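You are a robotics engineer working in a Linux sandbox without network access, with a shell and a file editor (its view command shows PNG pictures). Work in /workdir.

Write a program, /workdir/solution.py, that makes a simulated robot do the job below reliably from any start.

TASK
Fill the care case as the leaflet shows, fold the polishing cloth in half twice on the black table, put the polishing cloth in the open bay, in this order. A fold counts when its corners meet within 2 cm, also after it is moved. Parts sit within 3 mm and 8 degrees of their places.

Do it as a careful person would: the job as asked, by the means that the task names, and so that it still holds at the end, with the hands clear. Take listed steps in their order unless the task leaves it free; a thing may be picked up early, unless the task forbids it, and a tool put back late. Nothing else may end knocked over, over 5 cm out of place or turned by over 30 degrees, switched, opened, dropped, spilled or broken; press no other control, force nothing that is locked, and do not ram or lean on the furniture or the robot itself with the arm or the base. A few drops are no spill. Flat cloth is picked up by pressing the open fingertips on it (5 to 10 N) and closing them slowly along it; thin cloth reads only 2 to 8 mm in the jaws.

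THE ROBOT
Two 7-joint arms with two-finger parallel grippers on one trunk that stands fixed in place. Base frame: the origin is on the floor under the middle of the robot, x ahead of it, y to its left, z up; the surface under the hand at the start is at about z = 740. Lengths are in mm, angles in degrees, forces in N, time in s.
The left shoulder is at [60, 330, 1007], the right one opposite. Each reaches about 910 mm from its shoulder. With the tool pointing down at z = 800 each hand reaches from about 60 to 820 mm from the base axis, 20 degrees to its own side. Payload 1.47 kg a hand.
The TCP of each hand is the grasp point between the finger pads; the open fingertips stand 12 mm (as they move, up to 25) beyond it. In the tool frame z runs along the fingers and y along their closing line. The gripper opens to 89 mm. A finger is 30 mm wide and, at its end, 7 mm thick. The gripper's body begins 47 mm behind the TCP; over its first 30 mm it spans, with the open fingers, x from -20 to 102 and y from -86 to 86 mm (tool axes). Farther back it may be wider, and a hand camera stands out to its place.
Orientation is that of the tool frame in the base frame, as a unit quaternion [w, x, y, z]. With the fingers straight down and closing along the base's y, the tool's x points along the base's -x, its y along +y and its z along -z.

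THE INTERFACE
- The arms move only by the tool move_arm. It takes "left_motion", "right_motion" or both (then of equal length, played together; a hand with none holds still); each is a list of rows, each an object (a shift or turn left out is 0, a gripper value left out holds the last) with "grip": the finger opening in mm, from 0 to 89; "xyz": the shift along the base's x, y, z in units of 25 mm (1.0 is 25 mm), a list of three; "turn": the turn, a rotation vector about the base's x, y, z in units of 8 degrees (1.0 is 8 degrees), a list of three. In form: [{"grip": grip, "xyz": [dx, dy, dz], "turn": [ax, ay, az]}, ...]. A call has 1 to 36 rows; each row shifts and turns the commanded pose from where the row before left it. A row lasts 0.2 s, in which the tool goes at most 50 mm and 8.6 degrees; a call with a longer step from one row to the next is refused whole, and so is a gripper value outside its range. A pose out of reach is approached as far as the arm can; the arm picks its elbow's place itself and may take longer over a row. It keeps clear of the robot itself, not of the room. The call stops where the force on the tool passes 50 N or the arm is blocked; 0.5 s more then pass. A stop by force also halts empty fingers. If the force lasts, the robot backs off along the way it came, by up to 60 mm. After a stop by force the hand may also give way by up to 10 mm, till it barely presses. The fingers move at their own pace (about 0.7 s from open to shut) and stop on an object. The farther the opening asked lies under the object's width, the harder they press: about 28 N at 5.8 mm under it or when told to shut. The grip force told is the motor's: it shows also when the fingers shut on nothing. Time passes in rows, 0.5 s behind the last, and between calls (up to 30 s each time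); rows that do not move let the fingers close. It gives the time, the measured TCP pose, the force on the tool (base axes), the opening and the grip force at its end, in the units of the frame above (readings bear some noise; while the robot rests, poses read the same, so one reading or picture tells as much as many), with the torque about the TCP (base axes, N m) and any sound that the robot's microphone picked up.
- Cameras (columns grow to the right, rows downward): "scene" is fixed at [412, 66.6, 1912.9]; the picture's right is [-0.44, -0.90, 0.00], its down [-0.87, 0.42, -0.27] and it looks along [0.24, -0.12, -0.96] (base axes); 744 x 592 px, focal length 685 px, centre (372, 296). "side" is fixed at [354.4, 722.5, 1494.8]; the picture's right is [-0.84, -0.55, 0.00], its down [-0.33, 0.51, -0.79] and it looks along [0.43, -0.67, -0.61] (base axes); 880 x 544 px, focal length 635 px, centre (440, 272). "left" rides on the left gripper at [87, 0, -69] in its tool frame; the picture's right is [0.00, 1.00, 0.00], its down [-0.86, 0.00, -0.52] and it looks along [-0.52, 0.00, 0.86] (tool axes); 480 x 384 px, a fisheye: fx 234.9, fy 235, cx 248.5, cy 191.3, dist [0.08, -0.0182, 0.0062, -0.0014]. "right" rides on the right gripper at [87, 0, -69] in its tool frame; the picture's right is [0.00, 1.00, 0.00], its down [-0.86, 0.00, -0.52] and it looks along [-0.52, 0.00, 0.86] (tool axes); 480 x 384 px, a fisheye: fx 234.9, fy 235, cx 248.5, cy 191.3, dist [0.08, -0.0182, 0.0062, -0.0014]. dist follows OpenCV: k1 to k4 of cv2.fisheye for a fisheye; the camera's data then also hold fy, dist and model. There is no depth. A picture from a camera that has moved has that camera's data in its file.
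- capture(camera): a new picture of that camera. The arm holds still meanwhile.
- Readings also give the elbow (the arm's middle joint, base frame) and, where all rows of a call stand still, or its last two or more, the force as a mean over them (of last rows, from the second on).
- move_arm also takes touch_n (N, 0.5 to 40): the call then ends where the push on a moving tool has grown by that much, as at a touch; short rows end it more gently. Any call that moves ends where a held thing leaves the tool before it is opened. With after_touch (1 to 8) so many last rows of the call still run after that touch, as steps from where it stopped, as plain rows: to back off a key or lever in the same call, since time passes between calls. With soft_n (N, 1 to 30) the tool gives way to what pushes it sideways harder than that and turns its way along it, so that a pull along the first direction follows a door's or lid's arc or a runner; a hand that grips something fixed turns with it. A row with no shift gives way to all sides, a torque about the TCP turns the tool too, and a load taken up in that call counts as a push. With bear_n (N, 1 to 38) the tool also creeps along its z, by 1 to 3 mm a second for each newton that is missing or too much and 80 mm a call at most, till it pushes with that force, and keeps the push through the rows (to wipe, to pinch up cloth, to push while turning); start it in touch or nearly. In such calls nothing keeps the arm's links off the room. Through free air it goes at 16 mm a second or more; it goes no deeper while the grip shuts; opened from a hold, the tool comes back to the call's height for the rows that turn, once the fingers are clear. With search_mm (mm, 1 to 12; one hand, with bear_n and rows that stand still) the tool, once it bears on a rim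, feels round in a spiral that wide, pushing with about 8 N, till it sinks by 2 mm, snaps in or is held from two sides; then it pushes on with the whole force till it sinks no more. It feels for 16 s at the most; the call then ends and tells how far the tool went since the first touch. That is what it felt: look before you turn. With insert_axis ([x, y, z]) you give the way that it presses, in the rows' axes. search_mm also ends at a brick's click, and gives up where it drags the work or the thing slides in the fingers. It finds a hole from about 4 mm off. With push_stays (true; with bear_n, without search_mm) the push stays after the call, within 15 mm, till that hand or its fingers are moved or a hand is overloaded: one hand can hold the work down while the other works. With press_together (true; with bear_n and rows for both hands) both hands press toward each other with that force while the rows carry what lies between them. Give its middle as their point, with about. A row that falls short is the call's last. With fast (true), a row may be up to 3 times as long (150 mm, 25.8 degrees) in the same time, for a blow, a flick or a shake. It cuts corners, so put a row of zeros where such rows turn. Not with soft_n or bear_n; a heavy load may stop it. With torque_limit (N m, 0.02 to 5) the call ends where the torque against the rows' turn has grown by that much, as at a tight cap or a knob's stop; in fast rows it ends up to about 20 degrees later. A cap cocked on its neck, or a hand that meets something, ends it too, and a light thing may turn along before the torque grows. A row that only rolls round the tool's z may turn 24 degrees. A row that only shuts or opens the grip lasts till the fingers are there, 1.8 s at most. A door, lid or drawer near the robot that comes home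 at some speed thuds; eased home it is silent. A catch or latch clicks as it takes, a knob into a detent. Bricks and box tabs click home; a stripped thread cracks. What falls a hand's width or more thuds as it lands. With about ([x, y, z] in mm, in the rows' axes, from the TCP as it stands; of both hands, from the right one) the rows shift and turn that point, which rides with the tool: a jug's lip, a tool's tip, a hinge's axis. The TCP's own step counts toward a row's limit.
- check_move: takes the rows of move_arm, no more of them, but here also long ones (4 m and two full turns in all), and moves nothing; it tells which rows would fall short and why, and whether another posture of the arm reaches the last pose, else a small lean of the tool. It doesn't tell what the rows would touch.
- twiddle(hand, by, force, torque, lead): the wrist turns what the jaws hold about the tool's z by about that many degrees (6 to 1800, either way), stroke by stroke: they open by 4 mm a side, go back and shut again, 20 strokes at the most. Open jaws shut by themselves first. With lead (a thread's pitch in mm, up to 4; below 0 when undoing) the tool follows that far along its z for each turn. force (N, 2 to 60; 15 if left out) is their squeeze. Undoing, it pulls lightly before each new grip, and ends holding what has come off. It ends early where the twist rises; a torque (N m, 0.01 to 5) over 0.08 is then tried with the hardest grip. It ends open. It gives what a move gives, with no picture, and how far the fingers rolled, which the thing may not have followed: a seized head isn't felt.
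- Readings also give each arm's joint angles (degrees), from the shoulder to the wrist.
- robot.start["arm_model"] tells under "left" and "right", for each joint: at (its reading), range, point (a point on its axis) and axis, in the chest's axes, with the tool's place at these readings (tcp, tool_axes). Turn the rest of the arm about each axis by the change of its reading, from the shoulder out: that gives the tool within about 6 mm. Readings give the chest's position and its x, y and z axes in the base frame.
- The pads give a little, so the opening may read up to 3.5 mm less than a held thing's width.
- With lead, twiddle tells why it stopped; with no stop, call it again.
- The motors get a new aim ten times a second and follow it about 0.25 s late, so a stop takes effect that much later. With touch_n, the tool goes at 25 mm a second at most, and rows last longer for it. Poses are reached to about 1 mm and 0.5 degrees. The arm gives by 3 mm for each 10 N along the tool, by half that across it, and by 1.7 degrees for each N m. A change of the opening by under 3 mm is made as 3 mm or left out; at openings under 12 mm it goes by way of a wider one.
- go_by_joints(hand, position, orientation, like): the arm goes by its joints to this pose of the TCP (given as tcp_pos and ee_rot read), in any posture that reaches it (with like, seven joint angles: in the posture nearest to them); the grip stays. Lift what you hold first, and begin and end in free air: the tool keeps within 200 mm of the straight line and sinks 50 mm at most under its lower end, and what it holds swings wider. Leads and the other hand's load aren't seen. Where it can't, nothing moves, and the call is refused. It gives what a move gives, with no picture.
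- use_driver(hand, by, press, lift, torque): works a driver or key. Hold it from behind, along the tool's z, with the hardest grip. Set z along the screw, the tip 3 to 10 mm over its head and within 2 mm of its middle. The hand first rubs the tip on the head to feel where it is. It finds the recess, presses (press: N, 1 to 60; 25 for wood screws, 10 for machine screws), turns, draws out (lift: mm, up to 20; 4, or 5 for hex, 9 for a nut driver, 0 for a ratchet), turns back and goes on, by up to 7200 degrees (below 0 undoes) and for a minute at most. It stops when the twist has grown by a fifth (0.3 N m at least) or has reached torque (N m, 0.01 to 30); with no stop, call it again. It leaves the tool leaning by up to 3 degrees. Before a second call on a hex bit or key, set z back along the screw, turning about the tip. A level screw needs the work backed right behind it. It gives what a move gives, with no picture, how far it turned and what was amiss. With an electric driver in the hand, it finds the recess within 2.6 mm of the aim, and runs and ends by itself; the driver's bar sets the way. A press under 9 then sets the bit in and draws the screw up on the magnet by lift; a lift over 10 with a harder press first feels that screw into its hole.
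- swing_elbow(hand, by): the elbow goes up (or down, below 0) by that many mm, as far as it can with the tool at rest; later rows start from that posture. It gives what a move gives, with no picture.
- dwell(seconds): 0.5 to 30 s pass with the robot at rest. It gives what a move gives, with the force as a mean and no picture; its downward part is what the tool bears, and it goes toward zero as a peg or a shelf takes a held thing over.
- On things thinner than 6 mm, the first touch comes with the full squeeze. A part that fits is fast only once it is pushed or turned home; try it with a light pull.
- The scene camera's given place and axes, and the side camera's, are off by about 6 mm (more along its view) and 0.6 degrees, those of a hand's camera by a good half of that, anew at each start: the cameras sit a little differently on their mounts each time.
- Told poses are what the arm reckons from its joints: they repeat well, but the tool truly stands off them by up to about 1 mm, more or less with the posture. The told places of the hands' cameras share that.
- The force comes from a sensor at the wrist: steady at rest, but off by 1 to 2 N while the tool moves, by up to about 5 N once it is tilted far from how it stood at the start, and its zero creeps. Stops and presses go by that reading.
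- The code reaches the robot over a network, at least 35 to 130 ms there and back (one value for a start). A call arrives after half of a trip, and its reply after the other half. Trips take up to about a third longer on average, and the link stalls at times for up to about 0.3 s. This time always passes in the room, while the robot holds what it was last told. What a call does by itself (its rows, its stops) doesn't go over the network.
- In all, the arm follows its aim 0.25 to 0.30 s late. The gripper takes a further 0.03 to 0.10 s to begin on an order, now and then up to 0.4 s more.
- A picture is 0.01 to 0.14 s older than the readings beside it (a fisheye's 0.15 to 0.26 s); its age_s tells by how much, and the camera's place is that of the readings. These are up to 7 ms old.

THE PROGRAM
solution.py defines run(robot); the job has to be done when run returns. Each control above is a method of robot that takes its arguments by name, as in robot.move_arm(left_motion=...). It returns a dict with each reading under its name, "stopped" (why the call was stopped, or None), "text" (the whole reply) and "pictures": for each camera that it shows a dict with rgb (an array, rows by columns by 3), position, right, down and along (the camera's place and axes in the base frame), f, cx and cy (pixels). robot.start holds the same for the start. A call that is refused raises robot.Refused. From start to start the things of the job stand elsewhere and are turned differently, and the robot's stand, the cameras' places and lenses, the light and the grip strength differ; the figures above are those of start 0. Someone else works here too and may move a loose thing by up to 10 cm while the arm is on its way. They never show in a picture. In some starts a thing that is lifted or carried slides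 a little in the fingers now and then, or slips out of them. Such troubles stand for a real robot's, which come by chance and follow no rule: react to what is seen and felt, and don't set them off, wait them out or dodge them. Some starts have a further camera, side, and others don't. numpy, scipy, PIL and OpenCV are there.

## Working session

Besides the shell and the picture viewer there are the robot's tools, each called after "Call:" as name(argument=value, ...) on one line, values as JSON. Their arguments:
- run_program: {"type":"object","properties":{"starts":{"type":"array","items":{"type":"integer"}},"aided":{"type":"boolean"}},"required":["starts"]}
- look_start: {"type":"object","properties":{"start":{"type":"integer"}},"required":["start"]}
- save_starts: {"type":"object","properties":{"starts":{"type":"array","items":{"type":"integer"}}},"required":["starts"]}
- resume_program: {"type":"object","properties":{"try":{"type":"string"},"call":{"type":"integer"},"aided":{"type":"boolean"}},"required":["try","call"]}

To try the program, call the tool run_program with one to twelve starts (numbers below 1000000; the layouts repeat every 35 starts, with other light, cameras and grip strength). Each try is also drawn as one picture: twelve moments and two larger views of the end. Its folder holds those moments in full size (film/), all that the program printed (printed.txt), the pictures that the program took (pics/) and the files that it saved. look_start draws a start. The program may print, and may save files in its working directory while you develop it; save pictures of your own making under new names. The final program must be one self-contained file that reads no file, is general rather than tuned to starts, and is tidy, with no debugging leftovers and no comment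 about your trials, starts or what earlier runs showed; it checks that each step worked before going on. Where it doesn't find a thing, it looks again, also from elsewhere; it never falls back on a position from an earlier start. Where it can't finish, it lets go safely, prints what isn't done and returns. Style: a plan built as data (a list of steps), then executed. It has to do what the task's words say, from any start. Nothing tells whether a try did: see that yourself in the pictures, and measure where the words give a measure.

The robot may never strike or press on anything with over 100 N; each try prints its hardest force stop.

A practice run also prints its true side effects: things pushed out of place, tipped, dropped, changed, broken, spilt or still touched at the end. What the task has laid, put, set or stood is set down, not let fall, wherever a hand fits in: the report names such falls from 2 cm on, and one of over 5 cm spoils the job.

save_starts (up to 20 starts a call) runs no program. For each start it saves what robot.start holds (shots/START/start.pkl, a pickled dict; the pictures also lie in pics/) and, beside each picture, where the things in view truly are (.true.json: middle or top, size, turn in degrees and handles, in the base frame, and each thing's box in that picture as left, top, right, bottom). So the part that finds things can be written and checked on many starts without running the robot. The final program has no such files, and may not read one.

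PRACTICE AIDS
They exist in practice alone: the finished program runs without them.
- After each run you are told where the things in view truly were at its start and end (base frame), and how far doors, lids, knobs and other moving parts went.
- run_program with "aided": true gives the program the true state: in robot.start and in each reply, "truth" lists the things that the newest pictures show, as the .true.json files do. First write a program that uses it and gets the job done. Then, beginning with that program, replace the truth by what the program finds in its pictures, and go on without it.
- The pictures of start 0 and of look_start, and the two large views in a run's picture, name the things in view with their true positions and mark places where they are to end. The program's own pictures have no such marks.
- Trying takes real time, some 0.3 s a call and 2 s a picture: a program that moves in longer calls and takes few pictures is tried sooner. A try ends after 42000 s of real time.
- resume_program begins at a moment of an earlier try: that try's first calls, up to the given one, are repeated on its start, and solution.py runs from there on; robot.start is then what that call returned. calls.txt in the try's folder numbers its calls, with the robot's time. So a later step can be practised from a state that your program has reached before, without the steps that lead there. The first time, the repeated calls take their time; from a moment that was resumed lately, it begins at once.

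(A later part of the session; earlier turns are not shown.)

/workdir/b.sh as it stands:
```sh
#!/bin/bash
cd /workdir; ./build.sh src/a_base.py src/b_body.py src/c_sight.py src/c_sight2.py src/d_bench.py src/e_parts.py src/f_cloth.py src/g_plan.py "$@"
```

```bash
cd /workdir && cp solution.py exp/solution_run030_or_later_logging.py && cat build.sh && ./b.sh && python -m py_compile solution.py && wc solution.py && cat src/a_base.py src/g_plan.py
```

```text
#!/bin/bash
cd /workdir; cat "$@" > solution.py; python3 -m py_compile solution.py
  2645  16294 138074 solution.py
"""Fill the record care case, fold the polishing cloth twice and lay it in the open bay.

Lengths are in mm, angles in degrees, forces in N; places are in the robot's base frame.
"""
import copy
import itertools
from collections.abc import Callable
from dataclasses import dataclass, field, replace
from functools import cached_property, partial

import cv2
import numpy as np
from scipy import ndimage
from scipy.optimize import least_squares
from scipy.spatial import KDTree
from scipy.spatial.transform import Rotation

HANDS = ("left", "right")
OTHER = {"left": "right", "right": "left"}
SIDE = {"left": 1.0, "right": -1.0}
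OPEN = 89.0


class Trouble(Exception):
    """A step did not work; the message says what was seen or felt."""


# ---------------------------------------------------------------- geometry

def norm(v):
    return float(np.linalg.norm(v))


def unit(v):
    return np.asarray(v, float) / max(norm(v), 1e-9)


def heading(degrees):
    return np.array([np.cos(np.radians(degrees)), np.sin(np.radians(degrees))])


def bearing(v):
    return float(np.degrees(np.arctan2(v[1], v[0])))


def wrap(degrees, period=360.0):
    return (degrees + period / 2) % period - period / 2


def across(v):
    return np.array([-v[1], v[0]])


def at(xy, z):
    """Points of the plane, raised to the height z."""
    xy = np.asarray(xy, float)[..., :2]
    return np.concatenate([xy, np.broadcast_to(z, xy.shape[:-1])[..., None]], -1)


def tip_length(gap):
    """How far the fingertips stand beyond the TCP; they swing on a 55 mm link."""
    return -30.0 + float(np.sqrt(55.0 ** 2 - (gap / 2 - 9.0) ** 2))


@dataclass(frozen=True)
class Pose:
    """A TCP place, the bearing of the tool's camera side, and the lean of the fingers.

    The lean is a level vector: the way the fingers point, as long as their angle to the plumb line.
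    """
    pos: np.ndarray
    yaw: float
    lean: np.ndarray = field(default_factory=lambda: np.zeros(2))

    @property
    def rot(self):
        upright = Rotation.from_euler("xz", [180.0, self.yaw], degrees=True)
        return Rotation.from_rotvec([self.lean[1], -self.lean[0], 0.0], degrees=True) * upright

    @property
    def axes(self):
        return self.rot.as_matrix()

    @classmethod
    def of(cls, pos, rot, yaw_near):
        finger = rot.apply([0.0, 0.0, 1.0])
        lean = unit(finger[:2]) * np.degrees(np.arccos(np.clip(-finger[2], -1, 1)))
        upright = Rotation.from_rotvec([-lean[1], lean[0], 0.0], degrees=True) * rot
        yaw = yaw_near + wrap(bearing(upright.apply([1.0, 0.0, 0.0])) - yaw_near)
        return cls(np.array(pos, float), yaw, lean)

    @classmethod
    def by_tip(cls, tip, yaw, lean=(0.0, 0.0), gap=0.0):
        """The pose that puts the middle of the fingertips at tip."""
        pose = cls(np.asarray(tip, float), yaw, np.asarray(lean, float))
        return pose.shifted(-tip_length(gap) * pose.axes[:, 2])

    def tip(self, gap=0.0):
        return self.pos + tip_length(gap) * self.axes[:, 2]

    def shifted(self, by):
        return replace(self, pos=self.pos + by)

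    def raised(self, by):
        return self.shifted([0.0, 0.0, by])

    def at_height(self, z):
        return replace(self, pos=at(self.pos, z))

    def toward(self, other, share):
        return Pose(self.pos + share * (other.pos - self.pos), self.yaw + share * (other.yaw - self.yaw),
                    self.lean + share * (other.lean - self.lean))


class View:
    """One picture with its camera."""

    def __init__(self, picture):
        self.rgb = np.asarray(picture["rgb"])
        self.pos = np.array(picture["position"], float)
        axes = np.array([picture[k] for k in ("right", "down", "along")], float).T
        self.axes = Rotation.from_matrix(axes).as_matrix()
        self.focal = np.array([picture["f"], picture.get("fy", picture["f"])], float)
        self.centre = np.array([picture["cx"], picture["cy"]], float)
        self.dist = np.array(picture["dist"], float) if picture.get("model") == "fisheye" else None

    def remounted(self, fix):
        """The same picture with its camera shifted (mm) and turned (degrees) about its own axes."""
        view = copy.copy(self)
        view.pos = self.pos + self.axes @ fix[:3]
        view.axes = self.axes @ Rotation.from_rotvec(fix[3:], degrees=True).as_matrix()
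        return view

    def _bend(self, angle):
        return angle * np.polyval([*self.dist[::-1], 1.0], angle ** 2)

    def project(self, points):
        local = (np.asarray(points, float) - self.pos) @ self.axes
        if self.dist is None:
            return self.centre + self.focal * local[..., :2] / np.maximum(local[..., 2:], 1e-3)
        off = np.maximum(np.linalg.norm(local[..., :2], axis=-1, keepdims=True), 1e-9)
        angle = np.minimum(np.arctan2(off, local[..., 2:]), 1.5)
        return self.centre + self.focal * local[..., :2] / off * self._bend(angle)

    def open_at(self, pixels):
        """Whether pixels lie in the picture; in a hand's picture, above or between the open fingers."""
        size = np.array(self.rgb.shape[1::-1])
        inside = ((pixels > 4.0) & (pixels < size - 5.0)).all(-1)
        if self.dist is None:
            return inside
        aside, down = np.moveaxis((pixels - self.centre) / self.focal, -1, 0)
        return inside & (down < np.where(np.abs(aside) < 0.28, 0.55, 0.16)) & (np.hypot(aside, down) < 1.17)

    def shows(self, points):
        return self.open_at(self.project(points))

    def rays(self, pixels):
        flat = (np.asarray(pixels, float) - self.centre) / self.focal
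        off = np.maximum(np.linalg.norm(flat, axis=-1, keepdims=True), 1e-9)
        if self.dist is None:
            angle = np.arctan(off)
        else:
            angles = np.linspace(0.0, 1.5, 1000)
            angle = np.interp(off, self._bend(angles), angles)
        return np.concatenate([flat / off * np.sin(angle), np.cos(angle)], -1) @ self.axes.T

    def on_level(self, pixels, z):
        rays = self.rays(pixels)
        return self.pos + rays * (z - self.pos[2]) / np.minimum(rays[..., 2:], -1e-3)

    def sample(self, points, image=None):
        """The picture's values at a grid of points in the room; zero outside the picture."""
        pixels = self.project(points).astype(np.float32)
        return cv2.remap(self.rgb if image is None else image, pixels[..., 0], pixels[..., 1], cv2.INTER_LINEAR)


class Grid:
    """A level raster as seen from above, with x upward and y to the left."""

    def __init__(self, centre, half, cell):
        self.cell = cell
        self.corner = np.asarray(centre, float)[:2] + half
        self.shape = tuple(int(n) for n in np.broadcast_to(half, 2) * 2 / cell)
        self.xy = self.place(np.stack(np.indices(self.shape)[::-1], -1))

    def place(self, pixels):
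        return self.corner - np.asarray(pixels, float)[..., ::-1] * self.cell

    def pixel(self, xy):
        return ((self.corner - np.asarray(xy, float)[..., :2]) / self.cell)[..., ::-1]

    def read(self, image, xy, outside=0.0):
        pixels = self.pixel(xy)
        return ndimage.map_coordinates(np.asarray(image, np.float32), np.atleast_2d(pixels).T[::-1], order=1,
                                       cval=outside).T.reshape(pixels.shape[:-1])


# ---------------------------------------------------------------- the plan

@dataclass(frozen=True)
class Step:
    """Work that is done until its check holds, so many times at most.

    A chained step starts from what the step before it achieved; if that is lost, the plan goes back to it.
    """
    name: str
    work: Callable
    check: Callable
    tries: int
    let_go: Callable
    chained: bool = False


def make_plan(bench):
    kit, cloth = Kit(bench), Cloth(bench)
    kit_step, cloth_step = partial(Step, let_go=kit.let_go), partial(Step, let_go=cloth.let_go, chained=True)
    return [
        kit_step("find the case", bench.find_case, lambda: bench.room is not None, 3),
        kit_step("find the parts", kit.take_stock, lambda: bool(kit.places), 2),
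        *(kit_step(f"seat the {part.name}", partial(kit.advance, part), partial(kit.is_seated, part), 20) for part in PARTS),
        cloth_step("spread the cloth", cloth.open_out, cloth.lies_flat, 55, chained=False),
        cloth_step("fold the cloth", cloth.halve, cloth.lies_halved, 6),
        cloth_step("slide the halved cloth to the edge", partial(cloth.slide_to_edge, 2), partial(cloth.overhangs, 2), 14),
        cloth_step("fold the cloth again", cloth.quarter, cloth.lies_quartered, 5),
        cloth_step("slide the folded cloth to the edge", partial(cloth.slide_to_edge, 4), partial(cloth.overhangs, 4), 14),
        cloth_step("put the cloth in the bay", cloth.stow, cloth.lies_in_bay, 5),
        cloth_step("draw the cloth off the bay's walls", cloth.centre_in_bay, cloth.clears_walls, 2)]


def attempt(action, name, *remedies):
    """The action's result. After a trouble it is false, and the remedies are tried till one of them gets through."""
    try:
        return action()
    except Exception as trouble:
        print(f"{name}: {trouble}")
    if remedies:
        attempt(remedies[0], "letting go", *remedies[1:])
    return False


def execute(plan):
    """Carry out the steps in their order. Returns those that are not done."""
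    def do(action, step):
        return attempt(action, step.name, step.let_go, step.let_go)

    tries_left, i = [step.tries for step in plan], 0
    while i < len(plan):
        step = plan[i]
        if do(step.check, step):
            i += 1
        elif not tries_left[i]:
            break
        elif step.chained and not do(plan[i - 1].check, plan[i - 1]):
            i -= 1
        else:
            tries_left[i] -= 1
            do(step.work, step)
    return plan[i:]


def run(robot):
    bench = Bench(robot)
    left_over = execute(make_plan(bench))
    attempt(bench.body.park, "take the hands away", bench.body.park)
    print("Not done: " + "; ".join(step.name for step in left_over) if left_over else "All done.")
```

```bash
cd /workdir && cat src/b_body.py src/d_bench.py
```

```text
# ---------------------------------------------------------------- the robot

ROW_TIME = 0.2
MOST_ROWS = 36
WRIST_BACK, WRIST_OUT = 247.0, 76.0
ARM_FOLDED, ARM_SPAN = 220.0, 634.0
ROLL_RANGE = 150.0
CAMERA_AT = np.array([87.0, 0.0, -69.0])
USUAL_POSTURE = [10.0, -10.0, -10.0, 125.0, 0.0, 65.0, 0.0]


def hand_boxes(gap):
    """The gripper, its camera and the wrist as boxes in the tool frame: lower and upper corners."""
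    tip, inner, link = tip_length(gap), gap / 2, 53.0 + 0.4 * gap
    jaw = [[(-15, inner, tip - 8), (15, inner + 7, tip)],
           [(-15, inner, tip - 42), (15, inner + 13, tip - 8)],
           [(-14, inner, -42), (14, (inner + 21 + link) / 2, tip - 42)],
           [(-14, inner, -75), (14, link, -42)]]
    mirrored = [[(a[0], -b[1], a[2]), (b[0], -a[1], b[2])] for a, b in jaw]
    return np.array(jaw + mirrored + [[(-24, -50, -70), (24, 50, -45)], [(-36, -50, -150), (36, 50, -70)],
                                      [(-56, -17, -125), (-32, 17, -78)], [(70, -16, -102), (111, 16, -62)],
                                      [(36, -10, -135), (90, 10, -85)], [(-46, -46, -300), (46, 46, -150)]], float)


def hand_points(pose, gap):
    """Points all over the hand at this pose."""
    boxes = hand_boxes(gap)
    shares = np.array(list(itertools.product([0.0, 0.5, 1.0], repeat=3)))
    return pose.pos + (boxes[:, :1] + shares * (boxes[:, 1:] - boxes[:, :1])).reshape(-1, 3) @ pose.axes.T


def hand_clearance(pose, gap, points):
    """How near the hand at this pose comes to any of these points."""
    local = (points - pose.pos) @ pose.axes
    local = local[np.abs(local[:, :2]).max(1) < 150.0]
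    boxes = hand_boxes(gap)[:, :, None]
    beyond = np.maximum(boxes[:, 0] - local, local - boxes[:, 1])
    return float((np.linalg.norm(np.maximum(beyond, 0.0), axis=-1) + np.minimum(beyond.max(-1), 0.0)).min(initial=40.0))


class Body:
    """Both arms and the cameras. It keeps track of the commanded poses, as rows are relative."""

    def __init__(self, robot):
        self.robot = robot
        self.now = robot.start
        chest = np.array(self.now["chest position"])
        self.shoulder = {h: chest + robot.start["arm_model"][h]["point"][0] for h in HANDS}
        self.mount = {h: np.zeros(6) for h in HANDS}
        self.aim = {}
        for hand in HANDS:
            roll = SIDE[hand] * self.now[hand + "_joint angles"][6]
            self.aim[hand] = self.measured(hand, self.outward(hand, self.now[hand + "_tcp_pos"]) + roll)

    def measured(self, hand, yaw_near=None):
        w, x, y, z = self.now[hand + "_ee_rot"]
        yaw_near = self.aim[hand].yaw if yaw_near is None else yaw_near
        return Pose.of(self.now[hand + "_tcp_pos"], Rotation.from_quat([x, y, z, w]), yaw_near)

    def gap(self, hand):
        return self.now[hand + "_finger_gap"]

    @property
    def slipped(self):
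        return "left the tool" in (self.now["stopped"] or "")

    def force(self, hand):
        return np.array(self.now[hand + "_force"])

    def outward(self, hand, xy):
        """The bearing from the shoulder to a place; the wrist rolls about equally far to both sides of it."""
        return bearing(np.asarray(xy)[:2] - self.shoulder[hand][:2])

    def stretch(self, hand, pose):
        """How far the wrist is from the shoulder at this pose."""
        finger = pose.axes[:, 2]
        span = pose.pos - WRIST_BACK * finger - self.shoulder[hand]
        along = span @ finger
        return float(np.hypot(along, norm(span - along * finger) - WRIST_OUT))

    def spans(self, hand, pose, spare=0.0):
        return ARM_FOLDED + spare <= self.stretch(hand, pose) <= ARM_SPAN - spare

    def reaches(self, hand, pose):
        """Whether the arm gets there without a joint at its end and without its wrist bending over backward."""
        out = self.outward(hand, pose.pos)
        most_lean = max(12.0, (norm((pose.pos - self.shoulder[hand])[:2]) - 480.0) / 5.0)
        wrist = pose.pos - WRIST_BACK * pose.axes[:, 2]
        return (abs(pose.yaw - out) <= ROLL_RANGE and pose.lean @ heading(out) <= most_lean
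                and SIDE[hand] * wrist[1] > -240.0 and self.spans(hand, pose))

    def _least_lean(self, hand, pose_at):
        poses = (pose_at(lean) for lean in sorted(range(-30, 50), key=abs))
        return next((pose for pose in poses if self.spans(hand, pose, 4.0)), None) or pose_at(40.0)

    def reaching(self, hand, tip, yaw, gap=0.0, lean=(0.0, 0.0)):
        """The pose that brings the fingertips to a place, leaning outward or inward no more than it must."""
        out = heading(self.outward(hand, tip))
        return self._least_lean(hand, lambda more: Pose.by_tip(tip, yaw, lean + more * out, gap))

    def lifted(self, hand, pose, by):
        """The pose with its fingertips higher, leaning further only where the arm is too short for that."""
        if self.spans(hand, pose.raised(by)):
            return pose.raised(by)
        return self.reaching(hand, pose.tip() + [0.0, 0.0, by], pose.yaw, lean=pose.lean)

    def apart(self, poses, gap=40.0):
        """Whether both hands and forearms have room at these poses."""
        wrists = {h: (p.pos - WRIST_BACK * p.axes[:, 2])[:2] for h, p in poses.items()}
        for hand in HANDS:
            forearm = np.linspace(self.shoulder[hand][:2], wrists[hand] - WRIST_OUT * heading(
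                self.outward(hand, wrists[hand])), 30)
            if np.linalg.norm(forearm - wrists[OTHER[hand]], axis=1).min() < 172.0:
                return False
        return hand_clearance(poses["left"], gap, hand_points(poses["right"], gap)) > 8.0

    def could(self, paths):
        """Whether the robot itself reckons that the arms get through these poses from where they stand."""
        reply = self.robot.check_move(**{h + "_motion": [self._row(a, b, None) for a, b in zip([self.aim[h]] + p, p)]
                                         for h, p in paths.items()})
        return "fall short" not in reply["text"]

    def look(self, camera):
        view = View(self.robot.capture(camera=camera)["pictures"][camera])
        return view.remounted(self.mount[camera]) if camera in HANDS else view

    def send(self, rows, **options):
        self.now = self.robot.move_arm(**{hand + "_motion": r for hand, r in rows.items()}, **options)
        return self.now["stopped"]

    def set_grip(self, hands, openings, **options):
        """Work the fingers through a list of openings, one to a row, while the arms stand."""
        hands = [hands] if isinstance(hands, str) else hands
        return self.send({h: [{"grip": float(g)} for g in np.atleast_1d(openings)] for h in hands}, **options)

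    def _spaced(self, paths, speed):
        """Cut paths of equally many poses into rows, with a soft start and a soft end."""
        turn_rate = max(speed, 240.0) / 240.0 * 7.8
        legs = [max(max(norm(b.pos - a.pos) / (speed * ROW_TIME), 1e-3,
                        np.hypot(b.yaw - a.yaw, norm(b.lean - a.lean)) / turn_rate)
                    for a, b in pairs) for pairs in zip(*(itertools.pairwise(p) for p in paths.values()))]
        marks = np.concatenate([[0.0], np.cumsum(legs)])
        soft_in, soft_out = ([0.5], [0.5, 0.15]) if speed > 80.0 else ([], [])
        steps = soft_in + [1.0] * max(int(np.ceil(marks[-1] - sum(soft_in + soft_out))), int(speed <= 80.0)) + soft_out
        places = np.interp(np.cumsum(steps) / sum(steps) * marks[-1], marks, np.arange(len(marks)))
        whole = np.minimum(places.astype(int), len(legs) - 1)
        return {hand: [path[0]] + [path[i].toward(path[i + 1], place - i) for i, place in zip(whole, places)]
                for hand, path in paths.items()}

    def move(self, paths, speed=240.0, grip=None, rest=0, **options):
        """Take one or both hands through their poses. Returns whether a touch ended the move."""
        paths = {h: [self.aim[h]] + (p if isinstance(p, list) else [p]) for h, p in paths.items()}
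        poses = {h: p[1:] + [p[-1]] * rest for h, p in self._spaced(paths, speed).items()}
        count = len(next(iter(poses.values())))
        return any(self._play({h: p[first:first + MOST_ROWS] for h, p in poses.items()}, [grip] * MOST_ROWS,
                              **options, **({"fast": True} if speed > 240.0 else {}))
                   for first in range(0, count, MOST_ROWS))

    def press(self, poses, grips, force):
        """Play one pose and one opening to a row while the fingertips bear on what is under them."""
        self._play({h: [self.aim[h]] * 4 + [q.shifted(self.aim[h].pos - p[0].pos) for q in p] for h, p in poses.items()},
                   [grips[0]] * 4 + list(grips), bear_n=force)

    def work(self, poses, grips):
        """Play one pose and one opening to a row."""
        self._play(poses, list(grips))

    def _play(self, poses, grips, **options):
        stopped = self.send({h: [self._row(a, b, g) for a, b, g in zip([self.aim[h]] + p, p, grips)]
                             for h, p in poses.items()}, **options)
        touched = "as was asked" in (stopped or "")
        short = "out of reach" in self.now["text"] and max(self._off(h, p[-1]) for h, p in poses.items()) > 6.0
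        for hand, path in poses.items():
            begin, end = self.aim[hand], path[-1]
            actual = self.measured(hand, min(path, key=lambda pose: self._off(hand, pose)).yaw)
            if touched:
                line = end.pos - begin.pos
                self.aim[hand] = begin.toward(end, (actual.pos - begin.pos) @ line / max(line @ line, 1e-6))
            elif stopped or short:
                self.aim[hand] = actual
            elif "bear_n" in options:
                finger = end.axes[:, 2]
                self.aim[hand] = end.shifted(((actual.pos - end.pos) @ finger + 0.3 * options["bear_n"]) * finger)
            else:
                free = norm(self.force(hand)) < 3.0
                self.aim[hand] = actual if free and self._off(hand, end) > 3.5 else end
        if short or (stopped and not touched):
            raise Trouble(stopped or "an arm fell short of its aim")
        return touched

    def _off(self, hand, pose):
        actual = self.measured(hand)
        return max(norm(actual.pos - pose.pos), 2.0 * np.degrees((actual.rot * pose.rot.inv()).magnitude()))

    @staticmethod
    def _row(a, b, grip):
        row = {"xyz": ((b.pos - a.pos) / 25.0).tolist(),
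               "turn": ((b.rot * a.rot.inv()).as_rotvec(degrees=True) / 8.0).tolist()}
        return row if grip is None else {**row, "grip": float(grip)}

    def trim(self, hand, pose, within=0.6):
        """Take out what is left between the measured pose and the wanted one, unless something holds the hand back."""
        for _ in range(2):
            if self._off(hand, pose) < within or (self._off(hand, pose) > 3.0 and norm(self.force(hand)) > 4.0):
                break
            self.send({hand: [self._row(self.measured(hand), pose, None), {}]})
        self.aim[hand] = pose

    def rise(self, hands, height):
        """Lift the fingertips straight up to a height, where they are below it."""
        lifts = {h: height - self.aim[h].tip()[2] for h in hands}
        if max(lifts.values()) > 1.0:
            self.move({h: self.lifted(h, self.aim[h], max(by, 0.0)) for h, by in lifts.items()})

    def park(self, hands=HANDS):
        """Take the hands out to the sides, where they hide nothing, with the arms in their usual posture."""
        rests = {h: Pose(np.array([330.0, SIDE[h] * 570.0, 980.0]), SIDE[h] * 30.0) for h in hands}
        away = {h: p for h, p in rests.items() if self._off(h, p) > 5.0}
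        if away:
            self.rise(away, 900.0)
            self.move(away)
        for hand in filter(self.is_wound, hands):
            self.unwind(hand, rests[hand])

    def is_wound(self, hand):
        """Whether the arm has drifted far from its usual posture."""
        joints = self.now[hand + "_joint angles"]
        return joints[5] < 10.0 or abs(joints[2]) > 40.0 or abs(joints[4]) > 25.0

    def unwind(self, hand, pose):
        """Go to a pose by the joints, into the usual posture."""
        x, y, z, w = pose.rot.as_quat()
        try:
            self.now = self.robot.go_by_joints(hand=hand, position=pose.pos.tolist(), orientation=[w, x, y, z],
                                               like=USUAL_POSTURE)
        except self.robot.Refused:
            return
        self.aim[hand] = self.measured(hand, pose.yaw)

    def viewpoint(self, hand, target, distance, yaw=None):
        """A pose from which the hand's camera has the target midway between the fingertips and the picture's top."""
        out = self.outward(hand, target)
        sight = np.array([-np.sin(np.radians(15.0)), 0.0, np.cos(np.radians(15.0))])
        yaw, plumb = (out, 15.0) if yaw is None else (yaw, 0.0)

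        def pose_at(lean):
            pose = Pose(np.asarray(target, float), yaw, (plumb + lean) * heading(out))
            return pose.shifted(-pose.axes @ (distance * sight + CAMERA_AT))

        return self._least_lean(hand, pose_at)

    def look_from(self, hand, pose):
        self.rise([hand], min(pose.tip()[2], 880.0))
        self.move({hand: pose}, grip=OPEN, rest=int(self._off(hand, pose) > 5.0))
        return self.look(hand)


# ---------------------------------------------------------------- the work place

INSERT_MIDDLE = np.array([0.0, 100.0, INSERT_Z])
CLEAR_Z = 865.0


def rim_points(case):
    """Points along the upper edges of the case's walls and of the divider."""
    edges = [np.linspace([-CASE_HALF[0], y], [CASE_HALF[0], y], 50) for y in DIVIDER_Y + np.array([-0.5, 0.5]) * CASE_WALL]
    for half in (CASE_HALF, CASE_HALF - CASE_WALL):
        corners = half * [[1, 1], [-1, 1], [-1, -1], [1, -1], [1, 1]]
        edges += [np.linspace(a, b, 70) for a, b in itertools.pairwise(corners)]
    return case.to_room(at(np.concatenate(edges), RIM_Z))


def heap_points(outline):
    """Points over a heap of cloth with this outline, which rises toward its middle."""
    if outline is None:
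        return np.zeros((0, 3))
    grid = Grid(box_around(outline)[0].xy, 320.0, 10.0)
    inside = cv2.fillPoly(np.zeros(grid.shape, np.uint8), [np.round(grid.pixel(outline)).astype(np.int32)], 1)
    depth = cv2.distanceTransform(inside, cv2.DIST_L2, 3) * grid.cell
    return at(grid.xy, TABLE_Z + np.minimum(1.3 * depth, 58.0))[inside > 0]


class Bench:
    """The robot at the table: what it knows of the room, and ways for the hands that keep clear of it."""

    def __init__(self, robot):
        self.body = Body(robot)
        self.room = None
        self.things = {}
        self.seated = []
        self.scene_error = np.zeros(3)

    @property
    def missing(self):
        return [part for part in PARTS if part not in self.seated]

    def overlook(self):
        self.body.park()
        view = self.body.look("scene")
        view.pos -= self.scene_error
        return view

    def find_case(self):
        """Find the case, and with it how the right hand's camera truly sits on its mount."""
        body = self.body
        view = self.overlook()
        room = find_room(view)
        room.case = rough = find_case(view, room)
        if rough is None:
            raise Trouble("the case is not in view")
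        body.mount["right"] = np.zeros(6)
        target = rough.to_room(INSERT_MIDDLE)
        views = [body.look_from("right", body.viewpoint("right", target, 270.0))]
        near = slide_to_insert(views[0], rough)
        target = near.to_room(INSERT_MIDDLE)
        for turn, distance in ((100.0, 240.0), (0.0, 215.0), (-100.0, 240.0)):
            views.append(body.look_from("right", body.viewpoint("right", target, distance,
                                                                body.outward("right", target) + turn)))
        case, mount, seen = fit_case(views, near, self.missing, calibrate=True)
        if seen < 0.35:
            raise Trouble("the case's edges do not fit its pictures")
        shift = case.xy - rough.xy
        room.near += shift[0]
        room.leaflet = room.leaflet and Frame(room.leaflet.xy + shift, room.leaflet.yaw)
        self.scene_error -= at(shift, 0.0)
        body.mount["right"], self.room = mount, room
        self.note_case(case)

    def note_case(self, case):
        self.room.case, self.things["case"] = case, rim_points(case)
        for part in self.seated:
            self.things[part] = part.seated(case).to_room(part.skin)

    def follow_case(self, view, least_shift=0.0):
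        """Fit the case in a picture of the right hand's; false if it is no longer about where it was."""
        before = self.room.case
        case, _, seen = fit_case([view], before, self.missing)
        if seen > 0.25 and norm(case.to_room(INSERT_MIDDLE) - before.to_room(INSERT_MIDDLE)) >= least_shift:
            self.note_case(case)
        return seen > 0.25

    def check_case(self):
        """Look at the case with the empty right hand, as it slides easily."""
        pose = self.body.viewpoint("right", self.room.case.to_room(INSERT_MIDDLE), 240.0)
        self.fly("right", pose, OPEN, rest=1)
        if not self.follow_case(self.body.look("right")):
            self.find_case()

    def clearance(self, pose, gap, but=()):
        """How near a hand at this pose comes to the leaflet or to any thing on the table."""
        points = np.concatenate([p for name, p in self.things.items() if name not in but])
        return min(hand_clearance(pose, gap, points), self.room.off_leaflet(hand_points(pose, gap)).min() - 15.0)

    def stances(self, hand, tip, yaws, gap, most_lean=30):
        """The poses that set both fingertips down about a place, the least awkward first.

        The hand leans only about its closing line, so that both fingers stay equally low.
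        """
        out = self.body.outward(hand, tip)
        choices = sorted((rank * 4.0 + abs(lean) + abs(wrap(yaw - out)) / 40.0, out + wrap(yaw - out), lean)
                         for rank, yaw in yaws for lean in range(-most_lean, most_lean + 1, 3))
        for _, yaw, lean in choices:
            pose = Pose.by_tip(tip, yaw, lean * heading(yaw), gap).raised(15.0 * np.sin(np.radians(abs(lean))))
            if (self.body.reaches(hand, pose) and self.body.spans(hand, pose.raised(25.0))
                    and self.clearance(pose, gap) > 3.0):
                yield pose

    def is_clear(self, way, gap):
        return all(self.clearance(a.toward(b, share), gap) > 8.0 for a, b in itertools.pairwise(way)
                   for share in np.linspace(0.05, 0.95, 16))

    def fly(self, hand, pose, gap, rest=0):
        """Take an empty hand to a pose above the things; by way of a safe height unless it is close by."""
        body = self.body
        here = body.aim[hand]
        way = [pose]
        if norm(here.pos[:2] - pose.pos[:2]) > 60.0 or not self.is_clear([here, pose], OPEN):
            start, end = (body.lifted(hand, p, max(CLEAR_Z - p.tip()[2], 0.0)) for p in (here, pose))
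            ways = [[start, start.toward(end, 0.5).shifted([-bow, 0.0, 0.0]), end] for bow in (0.0, 70.0, 140.0)]
            way = next((w for w in ways if self.is_clear(w, OPEN)), ways[0]) + way
        body.move({hand: way}, grip=gap, rest=rest)

    def approach(self, poses, gap, height=CLEAR_Z):
        """Bring the hands over these poses at a safe height, then straight down to just above them."""
        body = self.body
        body.rise(poses, height)
        body.move({h: [body.lifted(h, p, height - p.tip()[2]), p.raised(25.0)] for h, p in poses.items()}, grip=gap)
        body.move({h: p.raised(4.0) for h, p in poses.items()}, speed=80.0)
        for hand, pose in poses.items():
            body.trim(hand, pose.raised(4.0), 1.5)
```

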